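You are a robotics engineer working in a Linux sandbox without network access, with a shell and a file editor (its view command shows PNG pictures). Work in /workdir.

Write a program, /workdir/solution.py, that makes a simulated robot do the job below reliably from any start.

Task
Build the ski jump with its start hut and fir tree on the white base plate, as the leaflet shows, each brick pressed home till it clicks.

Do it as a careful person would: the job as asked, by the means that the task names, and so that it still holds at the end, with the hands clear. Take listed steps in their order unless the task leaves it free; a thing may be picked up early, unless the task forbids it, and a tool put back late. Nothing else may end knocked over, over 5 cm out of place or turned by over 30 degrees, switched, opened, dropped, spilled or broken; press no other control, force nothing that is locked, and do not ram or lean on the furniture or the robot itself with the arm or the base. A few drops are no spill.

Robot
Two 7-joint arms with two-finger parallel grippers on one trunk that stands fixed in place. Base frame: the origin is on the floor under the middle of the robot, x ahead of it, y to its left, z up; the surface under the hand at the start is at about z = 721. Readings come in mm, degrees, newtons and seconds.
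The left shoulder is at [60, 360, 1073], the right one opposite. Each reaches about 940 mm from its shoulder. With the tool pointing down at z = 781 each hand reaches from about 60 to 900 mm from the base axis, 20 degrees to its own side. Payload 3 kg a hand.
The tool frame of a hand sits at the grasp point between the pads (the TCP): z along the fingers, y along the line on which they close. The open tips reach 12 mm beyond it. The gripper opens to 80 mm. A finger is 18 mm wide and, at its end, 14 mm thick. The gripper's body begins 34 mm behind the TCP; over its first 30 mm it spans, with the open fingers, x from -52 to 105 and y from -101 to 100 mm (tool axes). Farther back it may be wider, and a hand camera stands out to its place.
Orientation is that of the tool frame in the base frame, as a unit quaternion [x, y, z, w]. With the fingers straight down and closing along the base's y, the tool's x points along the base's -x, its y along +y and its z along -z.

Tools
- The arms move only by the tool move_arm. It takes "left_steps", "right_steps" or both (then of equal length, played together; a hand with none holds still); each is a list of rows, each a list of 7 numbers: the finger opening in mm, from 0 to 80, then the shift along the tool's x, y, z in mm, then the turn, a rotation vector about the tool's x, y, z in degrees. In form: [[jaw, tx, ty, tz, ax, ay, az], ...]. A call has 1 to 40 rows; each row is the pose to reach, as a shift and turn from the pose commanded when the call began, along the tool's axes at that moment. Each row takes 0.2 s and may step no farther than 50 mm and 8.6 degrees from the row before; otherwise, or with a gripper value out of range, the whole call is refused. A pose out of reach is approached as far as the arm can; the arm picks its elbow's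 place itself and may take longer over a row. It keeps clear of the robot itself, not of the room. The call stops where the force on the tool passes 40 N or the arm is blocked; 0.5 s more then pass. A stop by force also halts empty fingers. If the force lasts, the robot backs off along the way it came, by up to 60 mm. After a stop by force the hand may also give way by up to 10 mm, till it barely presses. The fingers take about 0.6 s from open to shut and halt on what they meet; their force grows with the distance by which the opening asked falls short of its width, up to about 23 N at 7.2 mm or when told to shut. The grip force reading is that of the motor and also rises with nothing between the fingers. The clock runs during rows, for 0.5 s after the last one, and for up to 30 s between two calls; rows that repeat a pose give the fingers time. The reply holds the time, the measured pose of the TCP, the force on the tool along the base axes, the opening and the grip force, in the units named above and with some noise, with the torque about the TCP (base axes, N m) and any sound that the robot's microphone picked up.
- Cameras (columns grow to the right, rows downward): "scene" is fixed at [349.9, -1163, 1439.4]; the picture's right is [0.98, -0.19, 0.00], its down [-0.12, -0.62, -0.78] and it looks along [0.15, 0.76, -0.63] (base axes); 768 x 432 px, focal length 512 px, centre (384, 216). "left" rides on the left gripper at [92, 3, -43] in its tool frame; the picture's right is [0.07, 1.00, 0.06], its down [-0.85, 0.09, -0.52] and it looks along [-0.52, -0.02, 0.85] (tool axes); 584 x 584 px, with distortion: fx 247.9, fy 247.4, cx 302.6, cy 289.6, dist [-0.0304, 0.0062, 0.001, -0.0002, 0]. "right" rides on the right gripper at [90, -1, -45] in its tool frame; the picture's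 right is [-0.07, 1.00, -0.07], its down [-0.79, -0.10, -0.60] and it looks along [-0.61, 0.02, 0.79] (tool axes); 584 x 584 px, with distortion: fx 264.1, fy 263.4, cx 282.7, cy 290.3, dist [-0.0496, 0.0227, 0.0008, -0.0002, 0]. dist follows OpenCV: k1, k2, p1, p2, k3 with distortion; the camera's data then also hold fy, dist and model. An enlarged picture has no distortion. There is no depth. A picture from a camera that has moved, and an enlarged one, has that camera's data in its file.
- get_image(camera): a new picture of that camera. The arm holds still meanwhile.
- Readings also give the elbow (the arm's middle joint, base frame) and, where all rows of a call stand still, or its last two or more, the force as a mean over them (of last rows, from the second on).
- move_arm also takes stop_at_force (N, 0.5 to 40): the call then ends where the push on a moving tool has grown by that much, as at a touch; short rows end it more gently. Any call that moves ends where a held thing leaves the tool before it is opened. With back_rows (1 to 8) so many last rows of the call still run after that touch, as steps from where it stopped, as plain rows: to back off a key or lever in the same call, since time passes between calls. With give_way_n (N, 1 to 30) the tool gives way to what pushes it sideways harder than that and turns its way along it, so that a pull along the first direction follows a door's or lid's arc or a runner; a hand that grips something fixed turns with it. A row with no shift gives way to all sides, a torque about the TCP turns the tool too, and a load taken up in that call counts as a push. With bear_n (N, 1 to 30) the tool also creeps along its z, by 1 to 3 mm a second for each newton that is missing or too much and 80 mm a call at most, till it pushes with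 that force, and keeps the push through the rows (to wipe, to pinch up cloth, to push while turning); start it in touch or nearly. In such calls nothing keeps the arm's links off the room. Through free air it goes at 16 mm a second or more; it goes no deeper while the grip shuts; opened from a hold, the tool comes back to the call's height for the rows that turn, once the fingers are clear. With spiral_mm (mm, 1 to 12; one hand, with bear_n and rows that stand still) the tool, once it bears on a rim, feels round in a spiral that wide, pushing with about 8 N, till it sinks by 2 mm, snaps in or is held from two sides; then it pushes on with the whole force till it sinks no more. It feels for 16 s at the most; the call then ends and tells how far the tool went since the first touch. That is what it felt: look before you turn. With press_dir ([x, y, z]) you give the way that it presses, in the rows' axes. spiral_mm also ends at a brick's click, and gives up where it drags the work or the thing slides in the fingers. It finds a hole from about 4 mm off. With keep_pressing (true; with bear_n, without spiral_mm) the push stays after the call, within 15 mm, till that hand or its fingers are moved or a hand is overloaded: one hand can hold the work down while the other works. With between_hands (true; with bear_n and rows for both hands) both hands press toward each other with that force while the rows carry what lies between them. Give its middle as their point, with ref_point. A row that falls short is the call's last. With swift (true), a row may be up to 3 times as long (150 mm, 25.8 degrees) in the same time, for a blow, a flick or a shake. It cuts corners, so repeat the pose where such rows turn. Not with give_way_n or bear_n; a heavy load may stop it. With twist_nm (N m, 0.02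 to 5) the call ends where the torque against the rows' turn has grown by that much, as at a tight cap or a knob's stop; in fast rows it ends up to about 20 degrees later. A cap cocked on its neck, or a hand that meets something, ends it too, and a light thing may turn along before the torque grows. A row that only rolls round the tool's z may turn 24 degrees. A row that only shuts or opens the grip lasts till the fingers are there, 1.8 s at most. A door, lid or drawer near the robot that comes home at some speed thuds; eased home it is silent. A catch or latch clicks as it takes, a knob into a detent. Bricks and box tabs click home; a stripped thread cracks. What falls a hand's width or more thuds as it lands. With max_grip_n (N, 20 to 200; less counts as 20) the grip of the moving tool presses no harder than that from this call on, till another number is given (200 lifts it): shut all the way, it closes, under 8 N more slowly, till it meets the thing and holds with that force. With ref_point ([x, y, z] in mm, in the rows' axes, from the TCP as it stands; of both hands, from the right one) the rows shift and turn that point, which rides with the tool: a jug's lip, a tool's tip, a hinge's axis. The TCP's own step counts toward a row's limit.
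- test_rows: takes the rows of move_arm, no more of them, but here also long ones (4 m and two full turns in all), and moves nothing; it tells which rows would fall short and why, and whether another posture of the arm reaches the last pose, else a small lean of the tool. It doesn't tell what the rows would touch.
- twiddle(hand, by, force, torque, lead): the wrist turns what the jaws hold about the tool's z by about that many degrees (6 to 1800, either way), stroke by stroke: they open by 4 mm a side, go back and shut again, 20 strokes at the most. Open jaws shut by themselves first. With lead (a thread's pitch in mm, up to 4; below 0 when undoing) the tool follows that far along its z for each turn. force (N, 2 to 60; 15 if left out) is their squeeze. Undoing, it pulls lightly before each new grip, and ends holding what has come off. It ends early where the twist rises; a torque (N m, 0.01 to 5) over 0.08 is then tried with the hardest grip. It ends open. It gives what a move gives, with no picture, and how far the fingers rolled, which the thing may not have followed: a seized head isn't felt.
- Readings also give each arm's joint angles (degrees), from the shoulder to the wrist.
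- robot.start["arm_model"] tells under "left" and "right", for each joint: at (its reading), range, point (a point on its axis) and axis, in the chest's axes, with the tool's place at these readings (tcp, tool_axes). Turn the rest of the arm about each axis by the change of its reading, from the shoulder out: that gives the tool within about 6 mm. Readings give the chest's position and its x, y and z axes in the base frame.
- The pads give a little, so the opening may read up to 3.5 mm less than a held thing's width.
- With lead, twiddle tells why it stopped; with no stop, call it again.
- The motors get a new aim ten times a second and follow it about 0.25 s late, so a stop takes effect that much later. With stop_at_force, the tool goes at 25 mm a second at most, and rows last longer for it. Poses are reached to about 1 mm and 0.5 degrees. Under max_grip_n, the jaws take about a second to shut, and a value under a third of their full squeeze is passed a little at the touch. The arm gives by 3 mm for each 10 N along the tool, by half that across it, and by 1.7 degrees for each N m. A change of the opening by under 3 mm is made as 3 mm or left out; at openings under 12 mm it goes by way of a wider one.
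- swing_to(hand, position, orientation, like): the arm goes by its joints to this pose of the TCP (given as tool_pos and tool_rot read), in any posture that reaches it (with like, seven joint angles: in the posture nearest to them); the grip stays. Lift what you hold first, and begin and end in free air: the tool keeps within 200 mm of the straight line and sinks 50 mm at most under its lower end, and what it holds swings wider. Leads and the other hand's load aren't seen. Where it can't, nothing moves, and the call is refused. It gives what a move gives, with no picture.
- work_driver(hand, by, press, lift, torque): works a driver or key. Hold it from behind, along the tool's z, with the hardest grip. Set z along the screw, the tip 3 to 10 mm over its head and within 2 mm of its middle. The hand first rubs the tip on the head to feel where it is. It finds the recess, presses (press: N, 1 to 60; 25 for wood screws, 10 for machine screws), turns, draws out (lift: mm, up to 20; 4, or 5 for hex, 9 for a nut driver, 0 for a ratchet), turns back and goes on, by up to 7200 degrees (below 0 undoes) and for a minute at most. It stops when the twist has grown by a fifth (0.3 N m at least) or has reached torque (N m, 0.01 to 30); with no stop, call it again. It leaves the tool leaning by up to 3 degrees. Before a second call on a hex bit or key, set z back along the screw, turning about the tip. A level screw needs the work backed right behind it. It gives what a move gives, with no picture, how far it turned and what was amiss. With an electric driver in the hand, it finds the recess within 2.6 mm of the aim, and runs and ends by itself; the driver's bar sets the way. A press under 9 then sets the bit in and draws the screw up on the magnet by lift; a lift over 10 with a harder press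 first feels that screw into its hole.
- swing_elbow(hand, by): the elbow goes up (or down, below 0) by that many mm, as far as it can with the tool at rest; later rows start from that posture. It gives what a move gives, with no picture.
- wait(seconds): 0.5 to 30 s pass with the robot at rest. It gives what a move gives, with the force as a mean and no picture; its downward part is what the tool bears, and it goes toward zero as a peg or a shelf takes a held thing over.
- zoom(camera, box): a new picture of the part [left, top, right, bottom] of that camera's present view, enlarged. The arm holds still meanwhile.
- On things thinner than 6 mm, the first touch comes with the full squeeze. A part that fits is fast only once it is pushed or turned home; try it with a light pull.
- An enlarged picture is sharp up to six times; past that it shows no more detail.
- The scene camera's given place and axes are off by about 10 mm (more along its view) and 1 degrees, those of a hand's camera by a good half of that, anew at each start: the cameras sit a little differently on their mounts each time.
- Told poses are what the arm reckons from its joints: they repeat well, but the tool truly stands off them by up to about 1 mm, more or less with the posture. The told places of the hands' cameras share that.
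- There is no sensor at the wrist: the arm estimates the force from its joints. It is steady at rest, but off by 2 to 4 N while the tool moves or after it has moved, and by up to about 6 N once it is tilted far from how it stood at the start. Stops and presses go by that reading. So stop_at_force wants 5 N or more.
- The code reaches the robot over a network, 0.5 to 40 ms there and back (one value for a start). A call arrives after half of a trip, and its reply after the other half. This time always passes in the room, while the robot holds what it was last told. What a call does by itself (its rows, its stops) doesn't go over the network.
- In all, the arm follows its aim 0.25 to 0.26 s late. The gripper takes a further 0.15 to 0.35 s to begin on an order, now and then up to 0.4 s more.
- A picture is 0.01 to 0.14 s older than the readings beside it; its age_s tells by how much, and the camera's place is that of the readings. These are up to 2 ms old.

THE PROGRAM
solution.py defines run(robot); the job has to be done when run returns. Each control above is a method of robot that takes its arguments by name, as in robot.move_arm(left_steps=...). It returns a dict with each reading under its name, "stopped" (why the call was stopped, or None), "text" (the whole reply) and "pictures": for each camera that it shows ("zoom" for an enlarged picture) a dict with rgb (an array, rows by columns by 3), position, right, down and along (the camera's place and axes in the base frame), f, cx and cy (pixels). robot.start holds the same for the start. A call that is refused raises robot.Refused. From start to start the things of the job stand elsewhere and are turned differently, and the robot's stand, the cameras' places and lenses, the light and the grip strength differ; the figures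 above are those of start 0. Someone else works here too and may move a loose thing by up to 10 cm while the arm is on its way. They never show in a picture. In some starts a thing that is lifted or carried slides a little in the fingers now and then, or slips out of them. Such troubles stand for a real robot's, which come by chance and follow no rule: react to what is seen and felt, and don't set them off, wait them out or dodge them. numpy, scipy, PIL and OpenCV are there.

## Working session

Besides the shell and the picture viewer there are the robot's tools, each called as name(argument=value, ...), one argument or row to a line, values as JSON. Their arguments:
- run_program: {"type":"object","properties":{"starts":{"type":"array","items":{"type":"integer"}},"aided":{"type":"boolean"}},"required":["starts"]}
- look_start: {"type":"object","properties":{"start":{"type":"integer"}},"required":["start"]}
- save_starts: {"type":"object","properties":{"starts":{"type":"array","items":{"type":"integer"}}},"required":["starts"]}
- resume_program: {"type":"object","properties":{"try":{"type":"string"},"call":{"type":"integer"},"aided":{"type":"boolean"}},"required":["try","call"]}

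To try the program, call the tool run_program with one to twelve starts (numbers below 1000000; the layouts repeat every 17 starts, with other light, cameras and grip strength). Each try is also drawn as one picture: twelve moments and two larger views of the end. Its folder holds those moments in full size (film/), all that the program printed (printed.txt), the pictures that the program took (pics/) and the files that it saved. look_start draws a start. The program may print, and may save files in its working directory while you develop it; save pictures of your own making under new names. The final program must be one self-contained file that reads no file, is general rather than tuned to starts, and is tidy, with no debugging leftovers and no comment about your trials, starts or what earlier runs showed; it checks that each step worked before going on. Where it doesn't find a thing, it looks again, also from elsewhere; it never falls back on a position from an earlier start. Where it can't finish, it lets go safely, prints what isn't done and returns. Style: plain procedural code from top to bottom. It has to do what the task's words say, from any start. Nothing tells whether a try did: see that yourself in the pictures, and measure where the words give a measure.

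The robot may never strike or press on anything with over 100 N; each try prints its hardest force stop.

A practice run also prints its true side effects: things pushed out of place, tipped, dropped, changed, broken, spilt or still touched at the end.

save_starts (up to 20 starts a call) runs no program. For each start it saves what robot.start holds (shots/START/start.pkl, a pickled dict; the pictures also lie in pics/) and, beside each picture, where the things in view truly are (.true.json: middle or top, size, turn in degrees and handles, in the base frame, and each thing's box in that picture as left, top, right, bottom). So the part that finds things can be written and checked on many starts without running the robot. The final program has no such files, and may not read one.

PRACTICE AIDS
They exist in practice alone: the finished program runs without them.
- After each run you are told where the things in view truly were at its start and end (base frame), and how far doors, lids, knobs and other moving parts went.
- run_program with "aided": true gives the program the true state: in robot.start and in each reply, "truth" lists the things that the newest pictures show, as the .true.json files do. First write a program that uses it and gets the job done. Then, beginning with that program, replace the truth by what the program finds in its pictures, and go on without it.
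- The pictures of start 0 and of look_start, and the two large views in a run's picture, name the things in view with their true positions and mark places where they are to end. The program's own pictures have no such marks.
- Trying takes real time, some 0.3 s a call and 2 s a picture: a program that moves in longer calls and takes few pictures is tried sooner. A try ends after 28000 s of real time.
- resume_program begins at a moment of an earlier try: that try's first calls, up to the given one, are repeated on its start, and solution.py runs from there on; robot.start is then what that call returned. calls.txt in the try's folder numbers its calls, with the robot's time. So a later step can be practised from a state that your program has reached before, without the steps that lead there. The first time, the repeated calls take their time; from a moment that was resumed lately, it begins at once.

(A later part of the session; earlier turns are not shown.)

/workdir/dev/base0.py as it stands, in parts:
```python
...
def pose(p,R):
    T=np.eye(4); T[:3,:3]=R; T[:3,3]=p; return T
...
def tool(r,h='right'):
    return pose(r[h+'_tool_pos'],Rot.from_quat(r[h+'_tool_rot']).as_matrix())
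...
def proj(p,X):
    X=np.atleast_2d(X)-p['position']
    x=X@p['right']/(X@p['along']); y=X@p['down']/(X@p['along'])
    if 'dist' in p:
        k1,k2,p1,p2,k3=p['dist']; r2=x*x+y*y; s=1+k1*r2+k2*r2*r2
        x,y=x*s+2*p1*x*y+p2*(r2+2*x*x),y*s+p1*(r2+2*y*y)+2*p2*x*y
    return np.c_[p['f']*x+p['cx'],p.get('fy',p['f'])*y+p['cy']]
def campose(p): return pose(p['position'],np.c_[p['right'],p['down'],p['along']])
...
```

run_program(
  starts=[0],
  aided=true,
)

```text
start 0: the program ran to its end; ended at 54 s after 52 calls; force stops 0; side effects: none; picture: runs/006_start0/film.png
truly, at the start (base frame, mm): white base plate middle [567.0, -448.0, 727.0], turned 130.0 degrees; grey two-by-four brick middle [541.0, -629.0, 733.0], turned 136.0 degrees; grey two-by-two brick middle [401.0, -418.0, 733.0], turned 82.0 degrees; blue two-by-three sloped brick middle [388.0, -249.0, 733.0], turned -58.0 degrees; red two-by-four brick middle [648.0, -668.0, 733.0], turned -125.0 degrees; blue two-by-three sloped brick middle [702.0, -613.0, 733.0], turned 59.0 degrees; grey two-by-two brick middle [586.0, -704.0, 733.0], turned 142.0 degrees; blue two-by-three sloped brick middle [782.0, -771.0, 733.0], turned -55.0 degrees; blue one-by-two building tile middle [349.0, -337.0, 724.0], turned -86.0 degrees; orange two-by-two sloped brick middle [519.0, -551.0, 733.0], turned 93.0 degrees; yellow three-by-four building plate middle [796.0, -636.0, 727.0], turned 25.0 degrees; red one-by-two window frame middle [641.0, -577.0, 743.0], turned -51.0 degrees; red one-by-two window frame middle [435.0, -138.0, 743.0], turned 139.0 degrees; black two-by-four building plate middle [282.0, -148.0, 727.0], turned -54.0 degrees; brown two-by-two brick middle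 [484.0, -265.0, 733.0], turned -61.0 degrees; red two-by-two sloped brick middle [527.0, -307.0, 733.0], turned 92.0 degrees
truly, at the end (base frame, mm): white base plate middle [567.0, -448.0, 727.0], turned 130.0 degrees; grey two-by-four brick middle [541.0, -629.0, 733.0], turned 136.0 degrees; grey two-by-two brick middle [401.0, -418.0, 733.0], turned 82.0 degrees; blue two-by-three sloped brick middle [388.0, -249.0, 733.0], turned -58.0 degrees; red two-by-four brick middle [648.0, -668.0, 733.0], turned -125.0 degrees; blue two-by-three sloped brick middle [702.0, -613.0, 733.0], turned 59.0 degrees; grey two-by-two brick middle [586.0, -704.0, 733.0], turned 142.0 degrees; blue two-by-three sloped brick middle [782.0, -771.0, 733.0], turned -55.0 degrees; blue one-by-two building tile middle [349.0, -337.0, 724.0], turned -86.0 degrees; orange two-by-two sloped brick middle [519.0, -551.0, 733.0], turned 93.0 degrees; yellow three-by-four building plate middle [796.0, -636.0, 727.0], turned 25.0 degrees; red one-by-two window frame middle [641.0, -577.0, 743.0], turned -51.0 degrees; red one-by-two window frame middle [435.0, -138.0, 743.0], turned 139.0 degrees; black two-by-four building plate middle [282.0, -148.0, 727.0], turned -54.0 degrees; brown two-by-two brick middle [484.0, -265.0, 733.0], turned -61.0 degrees; red two-by-two sloped brick middle [527.0, -307.0, 733.0], turned 92.0 degrees
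02  1.0000e-01 -5.0000e-02] F=[-0.1, -0.5, -1.0] M=[0.04, 0.0, -0.02] o=80.0 g=0.2 []
go [ 567. -448.  777.] t=18.0 p=[566.8, -448.0, 776.9] e=[ 1.2995e+02 -5.0000e-02 -1.0000e-01] F=[-0.1, -0.4, -1.4] M=[0.02, -0.01, 0.04] o=80.0 g=0.1 []
go [ 567. -448.  847.] t=20.9 p=[567.2, -448.0, 847.5] e=[ 3.999e+01 -2.500e-01  3.000e-02] F=[0.2, -0.5, -0.2] M=[0.02, 0.02, 0.0] o=80.0 g=0.1 []
go [ 541. -629.  823.] t=22.5 p=[541.3, -629.6, 823.5] e=[40.24 -0.29  0.14] F=[0.6, 0.6, 0.2] M=[-0.14, 0.15, 0.04] o=80.0 g=0.1 []
go [ 401. -418.  823.] t=24.2 p=[399.9, -418.5, 822.7] e=[ 3.999e+01 -3.000e-02 -2.500e-01] F=[-0.8, -0.9, -0.1] M=[0.1, -0.21, 0.03] o=80.0 g=0.0 []
go [ 388. -249.  823.] t=25.7 p=[387.8, -248.9, 822.8] e=[4.013e+01 1.100e-01 4.000e-02] F=[-0.1, -0.1, -0.7] M=[0.0, -0.19, 0.07] o=80.0 g=0.1 []
go [ 648. -668.  823.] t=29.2 p=[648.2, -667.5, 824.3] e=[40.13  0.    0.  ] F=[-0.1, -0.5, -0.6] M=[0.01, 0.01, 0.08] o=80.0 g=0.0 []
go [ 702. -613.  823.] t=30.9 p=[701.7, -613.7, 823.8] e=[39.99 -0.04  0.11] F=[0.2, -0.1, -0.2] M=[0.02, -0.06, 0.02] o=80.0 g=0.1 []
go [ 586. -704.  823.] t=33.0 p=[586.3, -703.9, 823.0] e=[ 4.013e+01 -4.000e-02  1.100e-01] F=[-1.2, 0.2, -0.5] M=[-0.01, -0.06, 0.04] o=80.0 g=0.0 []
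go [ 720.5 -736.   823. ] t=35.1 p=[720.0, -736.7, 823.6] e=[39.99  0.    0.  ] F=[0.2, 0.2, 0.7] M=[0.0, -0.04, 0.02] o=80.0 g=0.1 []
go [ 349. -337.  814.] t=40.4 p=[349.8, -337.1, 813.2] e=[39.99  0.11  0.04] F=[0.0, -0.3, 0.5] M=[0.03, -0.1, 0.12] o=80.0 g=0.1 []
go [ 519. -551.  823.] t=43.1 p=[519.4, -550.2, 823.5] e=[ 4.013e+01 -4.000e-02  1.100e-01] F=[-0.7, -0.6, -0.1] M=[-0.03, -0.05, 0.05] o=80.0 g=0.0 []
go [ 771.6 -626.9  817. ] t=45.6 p=[771.5, -626.6, 816.9] e=[39.99 -0.04  0.11] F=[-0.2, -0.1, -0.5] M=[0.01, 0.07, 0.04] o=80.0 g=0.0 []
go [ 641. -577.  833.] t=47.0 p=[641.3, -577.6, 832.5] e=[ 4.013e+01 -1.100e-01 -4.000e-02] F=[0.3, -0.9, -0.2] M=[0.16, -0.01, -0.03] o=80.0 g=0.0 []
go [ 435. -138.  833.] t=49.7 p=[434.4, -138.3, 832.2] e=[39.99  0.08 -0.22] F=[0.8, -0.8, -1.0] M=[0.02, 0.12, 0.05] o=80.0 g=0.0 []
go [ 282. -148.  817.] t=51.0 p=[282.1, -148.3, 816.8] e=[39.99 -0.07 -0.15] F=[0.4, 1.6, 0.5] M=[-0.06, 0.01, 0.11] o=80.0 g=0.0 []
go [ 484. -265.  823.] t=53.0 p=[484.0, -265.6, 822.8] e=[4.013e+01 1.100e-01 4.000e-02] F=[-0.6, -0.4, 0.3] M=[-0.02, 0.0, -0.03] o=80.0 g=0.1 []
go [ 527. -307.  823.] t=53.9 p=[527.4, -307.2, 823.2] e=[40.13  0.07  0.15] F=[-0.5, -0.1, -0.4] M=[-0.09, -0.07, -0.01] o=80.0 g=0.0 []
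```

```bash
cd /workdir; cat $(ls -d runs/* | tail -1)/printed.txt | cut -c1-200 | head -14
```

```text
go [ 400.  330. 1050.] t=3.3 p=[401.2, 330.5, 1050.2] e=[0. 0. 0.] F=[-0.3, 0.3, 0.4] M=[-0.14, -0.17, 0.07] o=80.0 g=0.1 []
go [ 567. -448.  927.] t=5.0 p=[567.1, -448.5, 927.0] e=[0.   0.23 0.11] F=[-0.5, 0.0, 0.2] M=[-0.13, -0.01, 0.02] o=80.0 g=0.0 []
go [ 567. -448.  927.] t=5.7 p=[567.1, -448.2, 926.8] e=[0.11 0.   0.  ] F=[-1.0, 0.1, -0.2] M=[-0.05, -0.14, 0.08] o=80.0 g=0.0 []
go [ 567. -448.  837.] t=8.0 p=[567.0, -448.3, 837.0] e=[-6.01e+01  1.00e-01 -6.00e-02] F=[-1.2, -0.1, 1.3] M=[-0.01, -0.13, 0.08] o=80.0 g=0.0 []
go [ 567. -448.  837.] t=8.7 p=[566.9, -448.3, 837.0] e=[-6.01e+01  1.00e-01 -6.00e-02] F=[-0.9, -0.1, 1.2] M=[-0.01, -0.08, 0.06] o=80.0 g=0.0 []
go [ 567. -448.  837.] t=11.9 p=[566.8, -449.2, 837.0] e=[ 4.013e+01 -4.000e-02  1.100e-01] F=[-1.4, 0.4, -0.2] M=[-0.11, 0.02, -0.04] o=80.0 g=0.1 []
go [ 567. -448.  837.] t=12.6 p=[566.8, -448.2, 837.1] e=[39.88 -0.04  0.11] F=[-1.6, 0.2, -0.2] M=[-0.08, -0.02, -0.03] o=80.0 g=0.0 []
go [ 567. -448.  837.] t=15.6 p=[567.0, -448.0, 837.1] e=[ 1.3031e+02  1.0000e-01 -5.0000e-02] F=[-0.5, -0.2, -0.6] M=[-0.15, -0.03, 0.01] o=80.0 g=0.0 []
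go [ 567. -448.  837.] t=16.3 p=[567.0, -447.8, 837.1] e=[ 1.2995e+02 -5.0000e-02 -1.0000e-01] F=[-0.5, -0.1, -0.6] M=[-0.15, -0.04, 0.02] o=80.0 g=0.0 []
go [ 567. -448.  777.] t=17.3 p=[567.1, -447.8, 777.0] e=[ 1.2995e+02  1.0000e-01 -5.0000e-02] F=[-0.1, -0.5, -1.0] M=[0.04, 0.0, -0.02] o=80.0 g=0.2 []
go [ 567. -448.  777.] t=18.0 p=[566.8, -448.0, 776.9] e=[ 1.2995e+02 -5.0000e-02 -1.0000e-01] F=[-0.1, -0.4, -1.4] M=[0.02, -0.01, 0.04] o=80.0 g=0.1 []
go [ 567. -448.  847.] t=20.9 p=[567.2, -448.0, 847.5] e=[ 3.999e+01 -2.500e-01  3.000e-02] F=[0.2, -0.5, -0.2] M=[0.02, 0.02, 0.0] o=80.0 g=0.1 []
go [ 541. -629.  823.] t=22.5 p=[541.3, -629.6, 823.5] e=[40.24 -0.29  0.14] F=[0.6, 0.6, 0.2] M=[-0.14, 0.15, 0.04] o=80.0 g=0.1 []
go [ 401. -418.  823.] t=24.2 p=[399.9, -418.5, 822.7] e=[ 3.999e+01 -3.000e-02 -2.500e-01] F=[-0.8, -0.9, -0.1] M=[0.1, -0.21, 0.03] o=80.0 g=0.0 []
```

```bash
cd /workdir; cat > dev/mont.py <<'E'
import numpy as np,cv2
def mont(ims,cols,path,size=None):
    if size: ims=[cv2.resize(i,(size,size*i.shape[0]//i.shape[1]),interpolation=cv2.INTER_AREA) for i in ims]
    h=max(i.shape[0] for i in ims); w=max(i.shape[1] for i in ims)
    out=np.zeros((h*((len(ims)+cols-1)//cols),w*cols,3),np.uint8)
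    for k,i in enumerate(ims):
        if i.ndim==2: i=np.dstack([i]*3)
        out[k//cols*h:k//cols*h+i.shape[0],k%cols*w:k%cols*w+i.shape[1]]=i
    cv2.imwrite(path,out[...,::-1])
E
python3 -c "
import sys; sys.path.insert(0,'dev')
from mont import *
import pickle
s,P=pickle.load(open('runs/006_start0/d.pkl','rb'))
mont([P[i]['rgb'] for i in (0,1,4,5,8,9)],3,'pics/a.png',500)
mont([p['rgb'] for p in P[10:]],5,'pics/b.png',360)
"
```

```text
(no output)
```

View /workdir/pics/a.png

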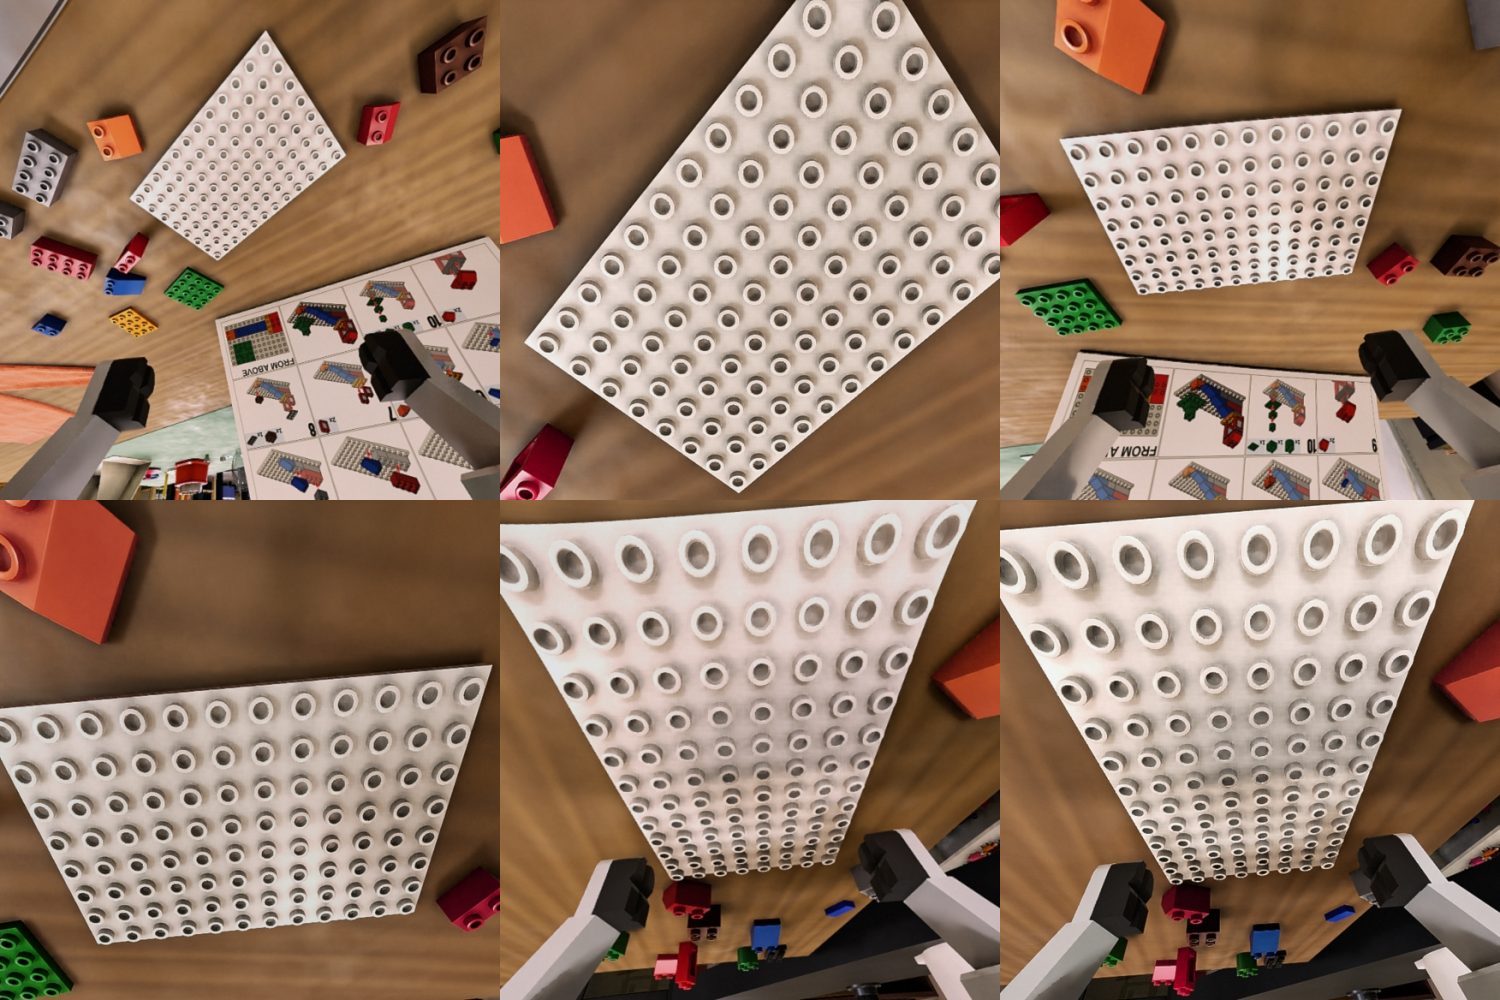

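View /workdir/pics/b.png

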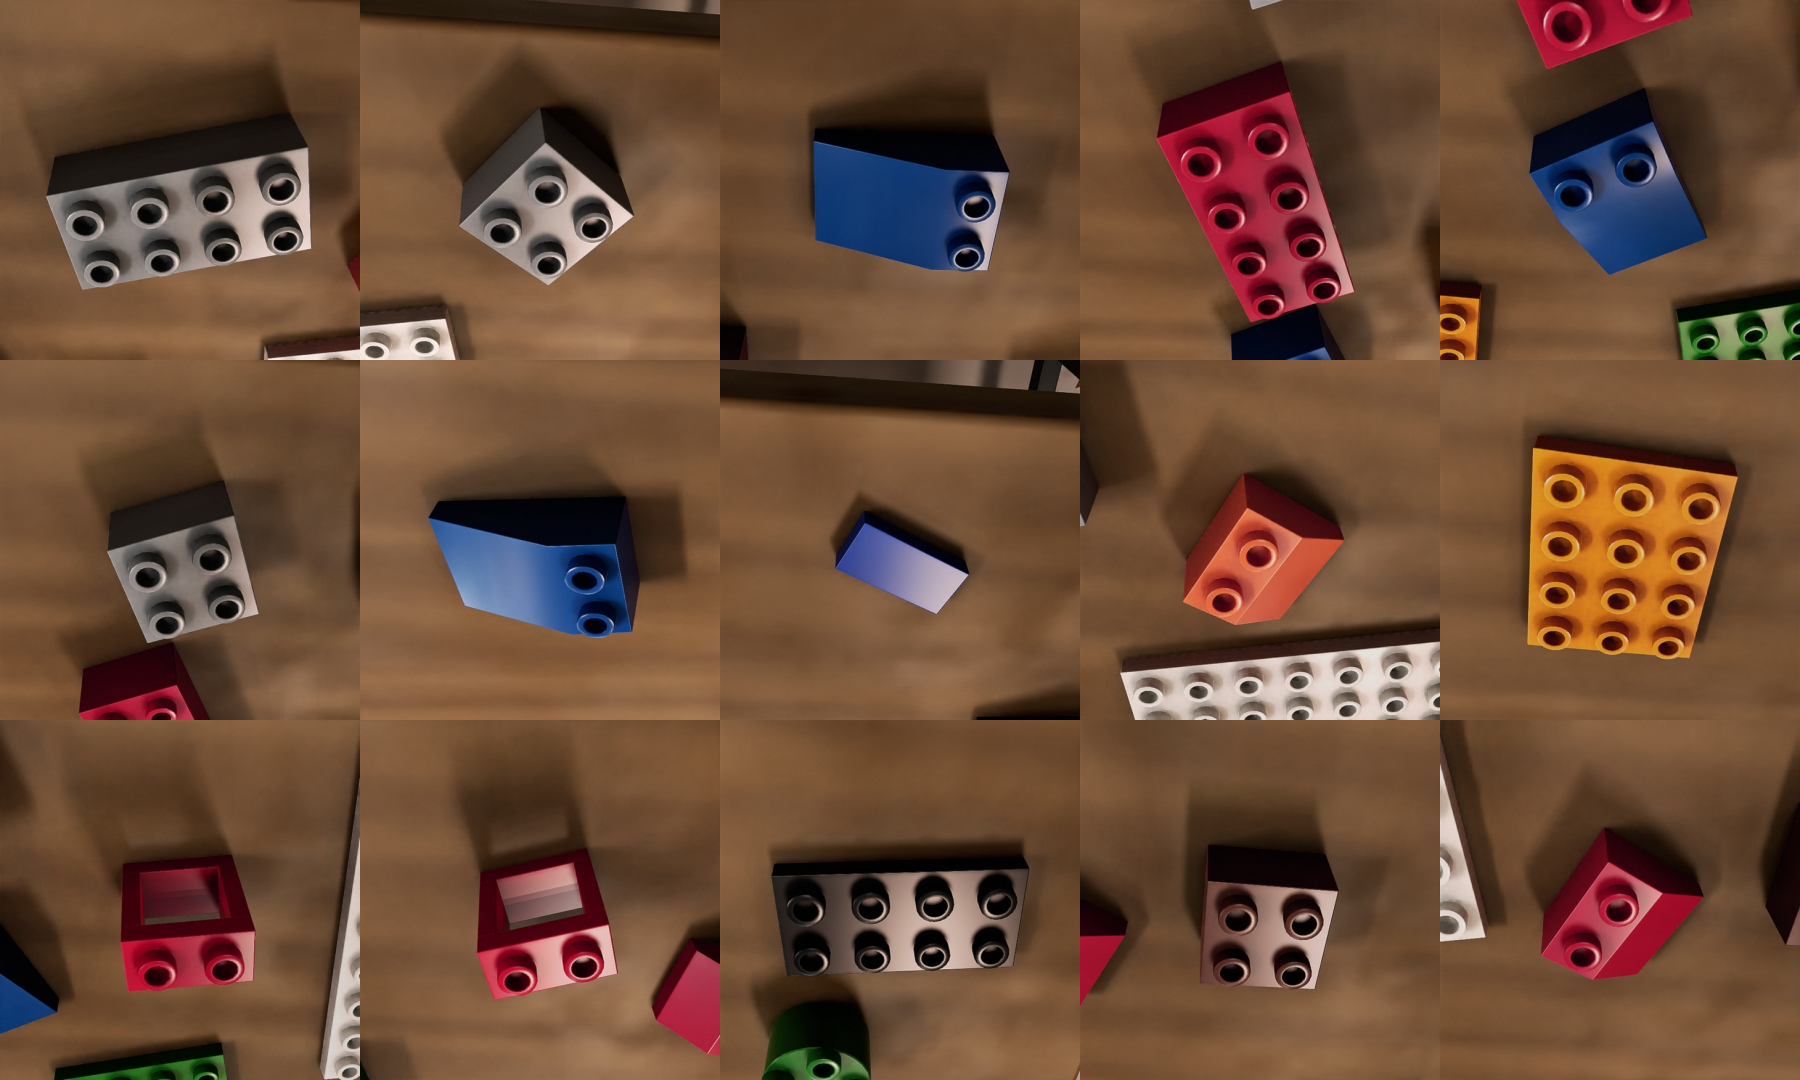

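```bash
cd /workdir; cat > dev/g1.py <<'E'
import sys; sys.path.insert(0,'dev')
from base0 import *
from mont import mont
from scipy.optimize import least_squares
np.set_printoptions(suppress=True,precision=3,linewidth=150)
s,P=pickle.load(open('runs/006_start0/d.pkl','rb'))
for p in P[:12]:
    M=np.linalg.inv(tool(p['r']))@campose(p)
    print(p['tag'],'dist' in p,p['f'],p.get('fy'),p['cx'],p['cy'],M[:3,3],Rot.from_matrix(M[:3,:3]).as_rotvec(degrees=True))
def ortho(p,c,z,half,res):
    g=np.arange(-half,half,res)
    X,Y=np.meshgrid(c[0]+g,c[1]+g)
    uv=proj(p,np.c_[X.ravel(),Y.ravel(),np.full(X.size,z)]).astype(np.float32)-.5
    return cv2.remap(p['rgb'],uv[:,0].reshape(X.shape),uv[:,1].reshape(X.shape),cv2.INTER_LINEAR)
mont([ortho(P[i],[567,-448],731.6,130,.6) for i in (0,2,4,6,8,9)],3,'pics/a.png')
E
python3 dev/g1.py
```

```text
plate True 264.1 263.4 282.7 290.3 [ 90.502  -1.019 -45.4  ] [-31.903 -27.487  91.682]
platez False 631.2 None 346.9 542.1 [ 90.502  -1.019 -45.4  ] [-31.903 -27.487  91.682]
plate True 264.1 263.4 282.7 290.3 [ 90.713  -0.992 -45.142] [-32.023 -27.389  91.654]
platez False 411.5 None 271.9 466.1 [ 90.713  -0.992 -45.142] [-32.022 -27.388  91.651]
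plate True 264.1 263.4 282.7 290.3 [ 90.493  -1.426 -45.364] [-31.814 -27.454  91.592]
platez False 387.1 None 293.6 439.3 [ 90.493  -1.426 -45.364] [-31.813 -27.452  91.594]
plate True 264.1 263.4 282.7 290.3 [ 90.807  -1.089 -45.175] [-31.786 -27.369  91.558]
platez False 385.4 None 292.1 437.3 [ 90.807  -1.089 -45.175] [-31.788 -27.369  91.56 ]
plate True 264.1 263.4 282.7 290.3 [ 90.243  -1.04  -45.375] [-31.767 -27.381  91.563]
platez False 259.8 None 281.6 294.7 [ 90.243  -1.04  -45.475] [-31.767 -27.381  91.563]
grey two-by-four brick False 894.5 None 293.7 384.3 [ 90.418  -1.125 -45.367] [-31.896 -27.514  91.616]
grey two-by-two brick False 897.1 None 294.8 374.8 [ 90.158  -1.441 -45.34 ] [-31.941 -27.377  91.613]
```

View /workdir/pics/a.png

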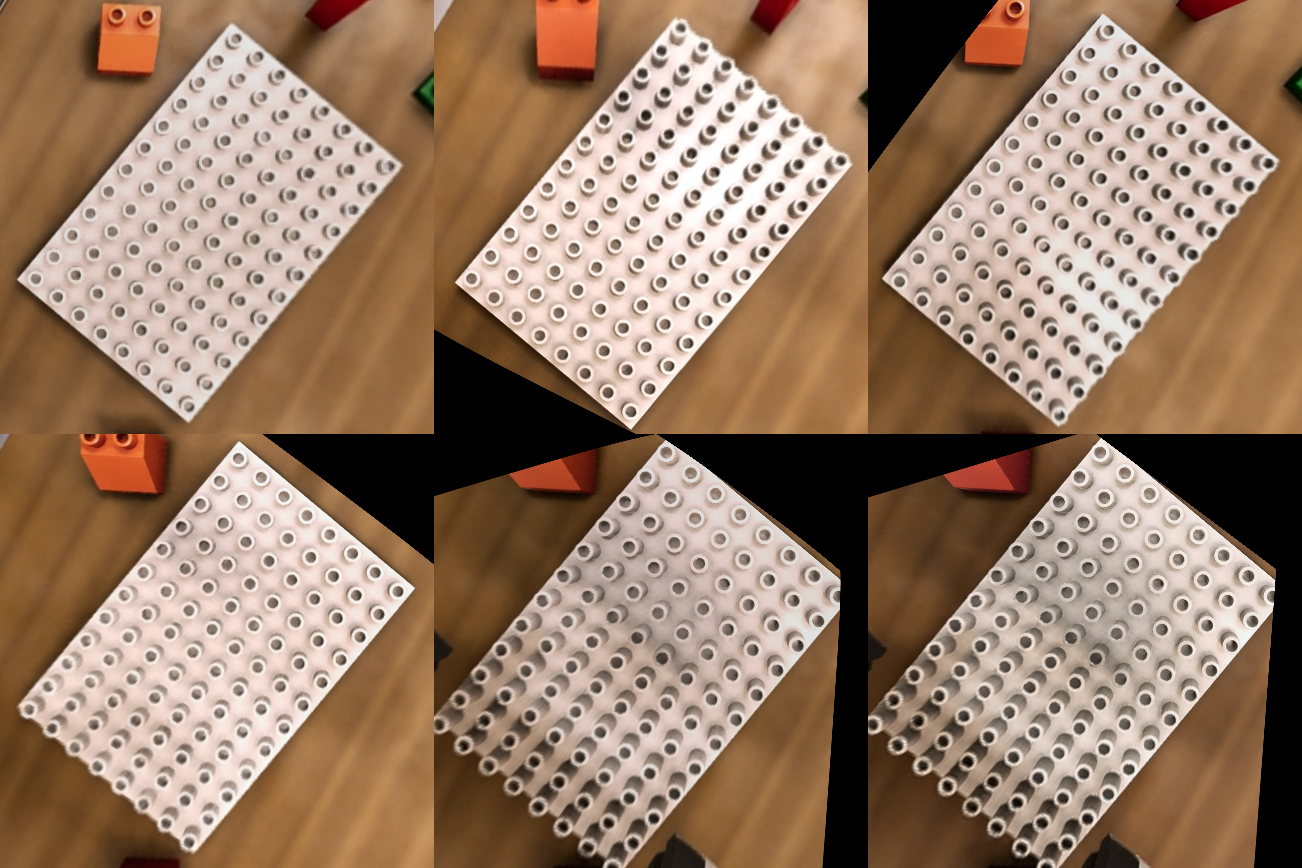

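```bash
cd /workdir; cat > dev/vis0.py <<'E'
from scipy.optimize import least_squares
from scipy.spatial import cKDTree
from scipy import ndimage
inv=np.linalg.inv
PITCH,TALL,FLAT=16.0,19.2,6.4
STUD_H,STUD_R,HOLE_R,LIP,GAP=4.2,4.8,3.0,4.0,0.1
def unit(v): return v/np.maximum(np.linalg.norm(v,axis=-1,keepdims=True),1e-9)
def apply(T,pts): return np.asarray(pts,float)@T[:3,:3].T+T[:3,3]
def motion(v):
    return pose(v[:3],Rot.from_rotvec(v[3:],degrees=True).as_matrix())
def vec(T): return np.r_[T[:3,3],Rot.from_matrix(T[:3,:3]).as_rotvec(degrees=True)]
def level(x,y,z,yaw): return motion([x,y,z,0,0,yaw])
def yaw_of(T): return np.degrees(np.arctan2(T[1,0],T[0,0]))

def prism(outline, axis, span, step, sharp=25):
    """rows: point, tangent, normal a, normal b, crease flag"""
    rows=[]; planes=[np.r_[axis,span[1]],np.r_[-axis,-span[0]]]
    nxt=np.roll(outline,-1,0)
    normals=unit(np.cross(nxt-outline,axis))
    normals*=np.sign(((outline-outline.mean(0))*normals).sum(1))[:,None]
    for a,b,n,m in zip(outline,nxt,normals,np.roll(normals,1,0)):
        planes.append(np.r_[n,n@a])
        lo,hi=axis*span[0],axis*span[1]
        for p,q,o in ((a+lo,b+lo,-axis),(a+hi,b+hi,axis),(a+lo,a+hi,m)):
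            k=max(1,int(np.linalg.norm(q-p)/step))
            for t in (np.arange(k)+.5)/k:
                rows.append(np.r_[p+t*(q-p),unit(q-p),n,o,n@o<np.cos(np.radians(sharp))])
    return np.array(rows),np.array(planes)
def circle(r,n):
    a=2*np.pi*np.arange(n)/n
    return r*np.c_[np.cos(a),np.sin(a),0*a]
X,Y,Z=np.eye(3)
def make_shape(nx,ny,h,form='box'):
    a,b=nx*8-GAP,ny*8-GAP
    studs=np.array([[16*i-8*(nx-1),16*j-8*(ny-1),h+STUD_H] for i in range(nx) for j in range(ny)])
    if form=='round':
        edges,planes=prism(circle(a,48),Z,(0,h),1.5)
    else:
        top=[[a,0,LIP],[16-nx*8,0,h]] if form=='slope' else [[a,0,h]]
        edges,planes=prism(np.array([[-a,0,0],[a,0,0]]+top+[[-a,0,h]]),Y,(-b,b),1.5)
    studs=studs[:{'slope':ny,'tile':0}.get(form,len(studs))]
    n=12 if nx>4 else 16
    ring=circle(1,n)
    part=np.zeros(len(edges))
    for k,r in ((1,STUD_R),(2,HOLE_R)):
        for s in studs:
            edges=np.r_[edges,np.c_[s+r*ring,np.cross(Z,ring),np.tile(np.r_[Z,Z,1],(n,1))]]
            part=np.r_[part,np.full(n,k)]
    return dict(edges=edges,part=part,planes=planes,studs=studs,size=np.array([2*a,2*b,h]),form=form)
def visible(shape,eye):
    e=shape['edges']; ray=eye-e[:,:3]; u=unit(ray)
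    fa,fb=(u*e[:,6:9]).sum(1)>0,(u*e[:,9:12]).sum(1)>0
    ok=(fa^fb)|(fa&fb&(e[:,12]>0))
    k=np.flatnonzero(ok&(shape['part']==0))
    if len(shape['studs']):
        h=shape['size'][2]; d=ray[k]
        t=np.clip(np.sort((np.array([h,h+STUD_H+.3])-e[k,2:3])/d[:,2:3],1),0,1)
        off=shape['studs'][None,:,:2]-e[k,None,:2]
        s=np.clip((off*d[:,None,:2]).sum(2)/(d[:,:2]**2).sum(1)[:,None],t[:,:1],t[:,1:])
        near=np.linalg.norm(off-s[...,None]*d[:,None,:2],axis=2).min(1)
        ok[k[(near<STUD_R+.3)&(t[:,1]>t[:,0])]]=False
    return ok
def pixels(view,pts):
    return view['f']*pts[...,:2]/np.maximum(pts[...,2:],1e-3)+[view['cx']-.5,view['cy']-.5]
def sample(img,uv):
    uv=uv.astype(np.float32)
    return cv2.remap(img,uv[...,0],uv[...,1],cv2.INTER_LINEAR,borderMode=cv2.BORDER_REPLICATE)
def prep(p):
    p['img']=cv2.GaussianBlur(np.sqrt(p['rgb'].astype(np.float32)+10)*16,(0,0),.9)
    p['told']=campose(p); p['told'][:3,:3]=Rot.from_matrix(p['told'][:3,:3]).as_matrix()
    return p
def match_edges(view,shape,T,reach,keep=None):
    """T: shape in camera. reach in mm."""
    ok=visible(shape,inv(T)[:3,3])
    if keep is not None: ok&=keep
    idx=np.flatnonzero(ok); e=shape['edges'][idx]
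    pc=apply(T,e[:,:3]); uv=pixels(view,pc)
    inside=(uv>4).all(1)&(uv<579).all(1)&(pc[:,2]>20)
    idx,e,pc,uv=idx[inside],e[inside],pc[inside],uv[inside]
    t=unit(pixels(view,apply(T,e[:,:3]+.1*e[:,3:6]))-uv); n=np.c_[t[:,1],-t[:,0]]
    scale=view['f']/pc[:,2]
    span=np.maximum(reach*scale,1.5)
    R=int(np.ceil(span.max()))+2
    s=np.arange(-R,R+1.)
    line=uv[:,None]+s[None,:,None]*n[:,None]
    prof=sum(sample(view['img'],line+k*t[:,None]) for k in (-1.5,0,1.5))/3
    g=np.linalg.norm(prof[:,2:]-prof[:,:-2],axis=2)/2
    a,b,c=g[:,:-2],g[:,1:-1],g[:,2:]
    d=s[2:-2]+.5*(a-c)/np.minimum(a-2*b+c,-1e-6)
    merit=np.where((b>=a)&(b>c)&(abs(d)<=span[:,None]),b/(b+15)*np.exp(-np.minimum(d/span[:,None],3)**2),0)
    k=merit.argmax(1); i=np.arange(len(k))
    strength=np.where(merit[i,k]>0,b[i,k],0)
    d=np.where(strength>0,d[i,k],0)
    return dict(idx=idx,pts=e[:,:3],n=n,at=uv+d[:,None]*n,w=strength**2/(strength**2+16),scale=scale,off=d/scale,g=strength)
def misfit(view,m,T):
    return ((pixels(view,apply(T,m['pts']))-m['at'])*m['n']).sum(1)/m['scale']
def fit(views,shape,T,free=range(6),reaches=(3,2,1.2,.8,.5,.5),keep=None):
    """T: shape in world; view['cam']: camera in world; free: world axes about the shape's origin"""
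    free=list(free)
    def moved(T,v):
        x=np.zeros(6); x[free]=v
        return pose(T[:3,3]+x[:3],motion(x)[:3,:3]@T[:3,:3])
    for reach in reaches:
        ms=[match_edges(v,shape,inv(v['cam'])@T,reach,keep) for v in views]
        w0=np.concatenate([m['w'] for m in ms])
        res=lambda T: np.concatenate([misfit(v,m,inv(v['cam'])@T) for v,m in zip(views,ms)])
        r=res(T); J=np.array([(res(moved(T,d*.01))-r)/.01 for d in np.eye(len(free))]).T
        x=np.zeros(len(free))
        for _ in range(6):
            w=w0/(1+((r+J@x)/(reach*.35))**2)**2
            x=-np.linalg.solve(J.T@(w[:,None]*J)+.05*np.eye(len(free)),J.T@(w*r))
        T=moved(T,x)
    r=res(T)
    return T,float(np.mean(w0*np.exp(-(r/.3)**2))),ms
def ortho(view,cam,centre,half,res,img='rgb'):
    g=np.arange(-half,half,res); gx,gy=np.meshgrid(centre[0]+g,centre[1]+g)
    grid=np.dstack([gx,gy,np.full_like(gx,centre[2])])
    pc=apply(inv(cam),grid); uv=pixels(view,pc)
    h,w=view['rgb'].shape[:2]
    ok=(pc[...,2]>10)&(uv>0).all(2)&(uv<[w-1,h-1]).all(2)
    return sample(view[img],np.clip(uv,-1,1000)),ok,grid
PLATE=make_shape(12,8,FLAT)
def find_lattice(view,cam,centre):
    img,ok,grid=ortho(view,cam,centre,220,.6)
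    grey=img.min(2).astype(np.float32)
    around=cv2.GaussianBlur(cv2.morphologyEx(grey,cv2.MORPH_CLOSE,np.ones((15,15))),(0,0),2)
    dark=(cv2.GaussianBlur(grey,(0,0),5)-cv2.GaussianBlur(grey,(0,0),2.5))
    peaks=(dark==ndimage.maximum_filter(dark,25))&(dark>2)&ndimage.binary_erosion(ok,iterations=8)&(around>110)
    pts=grid[peaks]; xy=pts[:,:2]
    pairs=cKDTree(xy).query_pairs(19,output_type='ndarray')
    d=xy[pairs[:,0]]-xy[pairs[:,1]]; z=d[:,0]+1j*d[:,1]; z=z[abs(z)>13]
    votes=abs((z[:,None]/z[None])**4-1)<.3
    base=np.mean(z[votes[votes.sum(1).argmax()]]**4)**.25
    q=(xy[:,0]+1j*xy[:,1])/base
    rel=q[None]-q[:,None]
    near=(abs(rel)<3.2)&(abs(rel-np.round(rel))<.2)
    seed=near.sum(1).argmax(); good=near[seed]
    ij=np.round(np.c_[rel[seed].real,rel[seed].imag])
    for radius in (5,8,14):
        H,_=cv2.findHomography(xy[good],ij[good])
        f=cv2.perspectiveTransform(xy[None],H)[0]; ij=np.round(f)
        good=(np.linalg.norm(f-ij,axis=1)<.15)&(np.linalg.norm(ij,axis=1)<radius)
    best=None
    for cells in (ij,np.c_[ij[:,1],-ij[:,0]]):
        for i in range(-11,1):
            for j in range(-7,1):
                c=cells-[i+5.5,j+3.5]
                inside=good&(abs(c)<[6,4]).all(1)
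                if best is None or inside.sum()>best[0].sum(): best=inside,c
    inside,c=best
    obj=np.c_[c[inside]*16,np.zeros(inside.sum())]
    pc=apply(inv(cam),pts[inside])
    _,rv,tv=cv2.solvePnP(obj,np.ascontiguousarray(pc[:,:2]/pc[:,2:]),np.eye(3),None)
    return pose(tv[:,0],cv2.Rodrigues(rv)[0])@level(0,0,-FLAT-STUD_H,0),inside.sum()
def draw(view,items,zoom=1):
    im=cv2.resize(view['rgb'],None,fx=zoom,fy=zoom,interpolation=cv2.INTER_CUBIC)
    for shape,T in items:
        Tc=inv(view['cam'])@T
        uv=pixels(view,apply(Tc,shape['edges'][visible(shape,inv(Tc)[:3,3]),:3]))
        for u in (uv+.5)*zoom-.5:
            if abs(u).max()<5000: cv2.circle(im,tuple(int(a) for a in np.round(u*8)),8,(0,255,255),-1,cv2.LINE_AA,3)
    return im
E
cat > dev/g2.py <<'E'
exec(open('dev/base0.py').read()); exec(open('dev/vis0.py').read()); exec(open('dev/mont.py').read())
np.set_printoptions(suppress=True,precision=3,linewidth=150)
s,P=pickle.load(open('runs/006_start0/d.pkl','rb'))
V=[prep(P[i]) for i in (1,3,5,7,9)]
obs=[]
for v in V:
    T,n=find_lattice(v,v['told'],[567,-448,731])
    W=v['told']@T
    if abs(yaw_of(W)+45)>90: W=W@level(0,0,0,180)
    v['cam']=v['told']
    W2,sc,ms=fit([v],PLATE,W,reaches=(1,.7,.5,.5))
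    m=ms[0]; part=PLATE['part'][m['idx']]
    print(n,vec(W),vec(W2),sc,[ (np.median(m['off'][(part==k)&(m['w']>.5)]).round(3),np.median(m['g'][part==k])) for k in (1,2)])
    obs.append(inv(v['told'])@W2)
def res(x):
    E=motion(x[:6]); W=level(*x[6:])
    return np.concatenate([vec(inv(W)@v['told']@E@o)*[1,1,1,3,3,3] for v,o in zip(V,obs)])
r=least_squares(res,np.r_[np.zeros(6),567,-448,721,-50]); print(r.x); print(r.fun.reshape(-1,6))
E=motion(r.x[:6])
SH={'two-by-four brick':(4,2,TALL),'two-by-two brick':(2,2,TALL),'two-by-three sloped':(3,2,TALL,'slope'),'two-by-two sloped':(2,2,TALL,'slope'),'tile':(2,1,FLAT,'tile'),'three-by-four':(4,3,FLAT),'window':(2,1,2*TALL),'two-by-four building':(4,2,FLAT)}
ims=[]
for p,t in zip(P[10:],s['truth'][1:]):
    sh=make_shape(*[v for k,v in SH.items() if k in t['name']][0])
    v=prep(p); v['cam']=v['told']@E
    W,sc,ms=fit([v],sh,level(*t['centre'][:2],r.x[8],t['yaw']),free=(0,1,5))
    W2,sc2,ms=fit([v],sh,W,reaches=(1,.7,.5,.5))
    print(t['name'],t['centre'],t['yaw'],vec(W),round(sc,2),vec(inv(W)@W2),round(sc2,2))
    ims.append(draw(v,[(sh,W2)])[100:500,100:500])
mont([ims[i] for i in (1,2,6,7,8,10,11,14)],4,'pics/a.png')
pickle.dump((E,r.x),open('dev/E0.pkl','wb'))
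E
python3 dev/g2.py
```

```text
92 [ 559.431 -445.163  736.279    0.128    0.079  -50.218] [ 558.799 -445.07   736.295    0.153    0.12   -50.156] 0.6877898533349084 [(np.float64(0.196), np.float32(15.394714)), (np.float64(0.156), np.float32(47.75801))]
93 [ 565.287 -438.729  736.692    0.137    0.34   -50.183] [ 564.766 -438.754  736.233    0.243   -0.181  -50.153] 0.6280091673000147 [(np.float64(0.178), np.float32(15.966549)), (np.float64(0.173), np.float32(53.788017))]
95 [ 559.91  -451.277  736.713   -0.052    0.568  -50.019] [ 559.512 -451.184  736.478    0.139    0.191  -50.153] 0.5870620758591386 [(np.float64(0.135), np.float32(13.987373)), (np.float64(0.211), np.float32(52.881897))]
96 [ 571.79  -455.714  737.268   -0.291    0.007  -50.179] [ 571.049 -455.327  736.265   -0.02     0.081  -50.159] 0.6385912956198235 [(np.float64(0.159), np.float32(13.894604)), (np.float64(0.171), np.float32(41.80265))]
95 [ 571.65  -455.462  737.003   -0.139   -0.041  -50.172] [ 571.019 -454.977  736.462   -0.119    0.146  -50.162] 0.5595014090964971 [(np.float64(0.091), np.float32(17.290077)), (np.float64(0.229), np.float32(44.185383))]
[ -17.379  -37.908   67.098    0.559    4.432   -6.117  567.192 -447.239  658.879  -42.584]
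[[ 0.164 -0.083 -0.047 -0.154  0.122  0.002]
 [-0.109  0.103 -0.12   0.351 -0.044  0.012]
 [-0.023  0.053  0.131  0.082  0.129  0.01 ]
 [ 0.16  -0.094 -0.081  0.368  0.068 -0.007]
 [-0.191  0.021  0.117  0.023  0.109 -0.017]]
grey two-by-four brick [541.0, -629.0, 733.0] 136.0 [ 541.81  -627.85   658.879    0.       0.     142.124] 0.4 [ 0.079 -1.137 -0.738 -0.03   0.375  1.288] 0.83
grey two-by-two brick [401.0, -418.0, 733.0] 82.0 [ 401.006 -417.062  658.879    0.       0.      89.9  ] 0.76 [ 0.515 -0.373 -1.027  0.127 -0.101  0.044] 0.86
blue two-by-three sloped brick [388.0, -249.0, 733.0] -58.0 [ 388.344 -248.199  658.879    0.       0.     -50.613] 0.56 [ 0.06   0.141 -0.487 -0.558 -0.882 -0.374] 0.6
red two-by-four brick [648.0, -668.0, 733.0] -125.0 [ 648.702 -666.207  658.879   -0.      -0.    -117.614] 0.72 [-0.399  0.109 -0.535 -0.007  0.25   0.024] 0.76
blue two-by-three sloped brick [702.0, -613.0, 733.0] 59.0 [ 701.953 -611.359  658.879    0.       0.      66.478] 0.56 [ 0.758 -0.068 -1.323  0.214 -0.197  0.165] 0.63
grey two-by-two brick [586.0, -704.0, 733.0] 142.0 [ 586.246 -702.23   658.879    0.       0.     149.637] 0.72 [-0.181 -0.722 -1.079 -0.078 -0.01  -0.27 ] 0.83
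blue two-by-three sloped brick [782.0, -771.0, 733.0] -55.0 [ 781.567 -770.692  658.879    0.       0.     -54.907] 0.12 [ 0.126  0.012  0.044 -0.549 -0.313  0.246] 0.12
blue one-by-two building tile [349.0, -337.0, 724.0] -86.0 [ 349.154 -336.757  658.879    0.       0.     -78.444] 0.7 [-0.621  0.658 -1.818 -1.501  0.409  0.516] 0.93
orange two-by-two sloped brick [519.0, -551.0, 733.0] 93.0 [ 519.537 -549.595  658.879    0.       0.     100.655] 0.63 [ 0.454 -0.477 -1.115 -0.034 -0.141  0.123] 0.72
yellow three-by-four building plate [796.0, -636.0, 727.0] 25.0 [ 796.223 -635.569  658.879    0.       0.      24.76 ] 0.24 [-0.035 -0.048  0.481 -0.05  -0.773 -0.091] 0.27
red one-by-two window frame [641.0, -577.0, 743.0] -51.0 [ 640.673 -576.062  658.879    0.       0.     -43.495] 0.67 [ 0.043  0.977 -1.799 -0.405  0.072  0.257] 0.89
red one-by-two window frame [435.0, -138.0, 743.0] 139.0 [ 435.117 -137.266  658.879    0.       0.     146.077] 0.75 [-0.023 -0.704 -1.371  0.413 -0.189 -0.245] 0.87
black two-by-four building plate [282.0, -148.0, 727.0] -54.0 [ 282.082 -147.763  658.879    0.       0.     -46.664] 0.72 [ 0.051  0.202 -0.65  -0.955 -0.397 -0.247] 0.78
brown two-by-two brick [484.0, -265.0, 733.0] -61.0 [ 483.865 -264.389  658.879    0.       0.     -53.583] 0.7 [-0.052  0.754 -1.434 -0.323 -0.242 -0.065] 0.83
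red two-by-two sloped brick [527.0, -307.0, 733.0] 92.0 [ 526.56  -306.681  658.879    0.       0.      99.428] 0.63 [ 0.496 -0.481 -1.264  0.209 -0.085  0.139] 0.71
```

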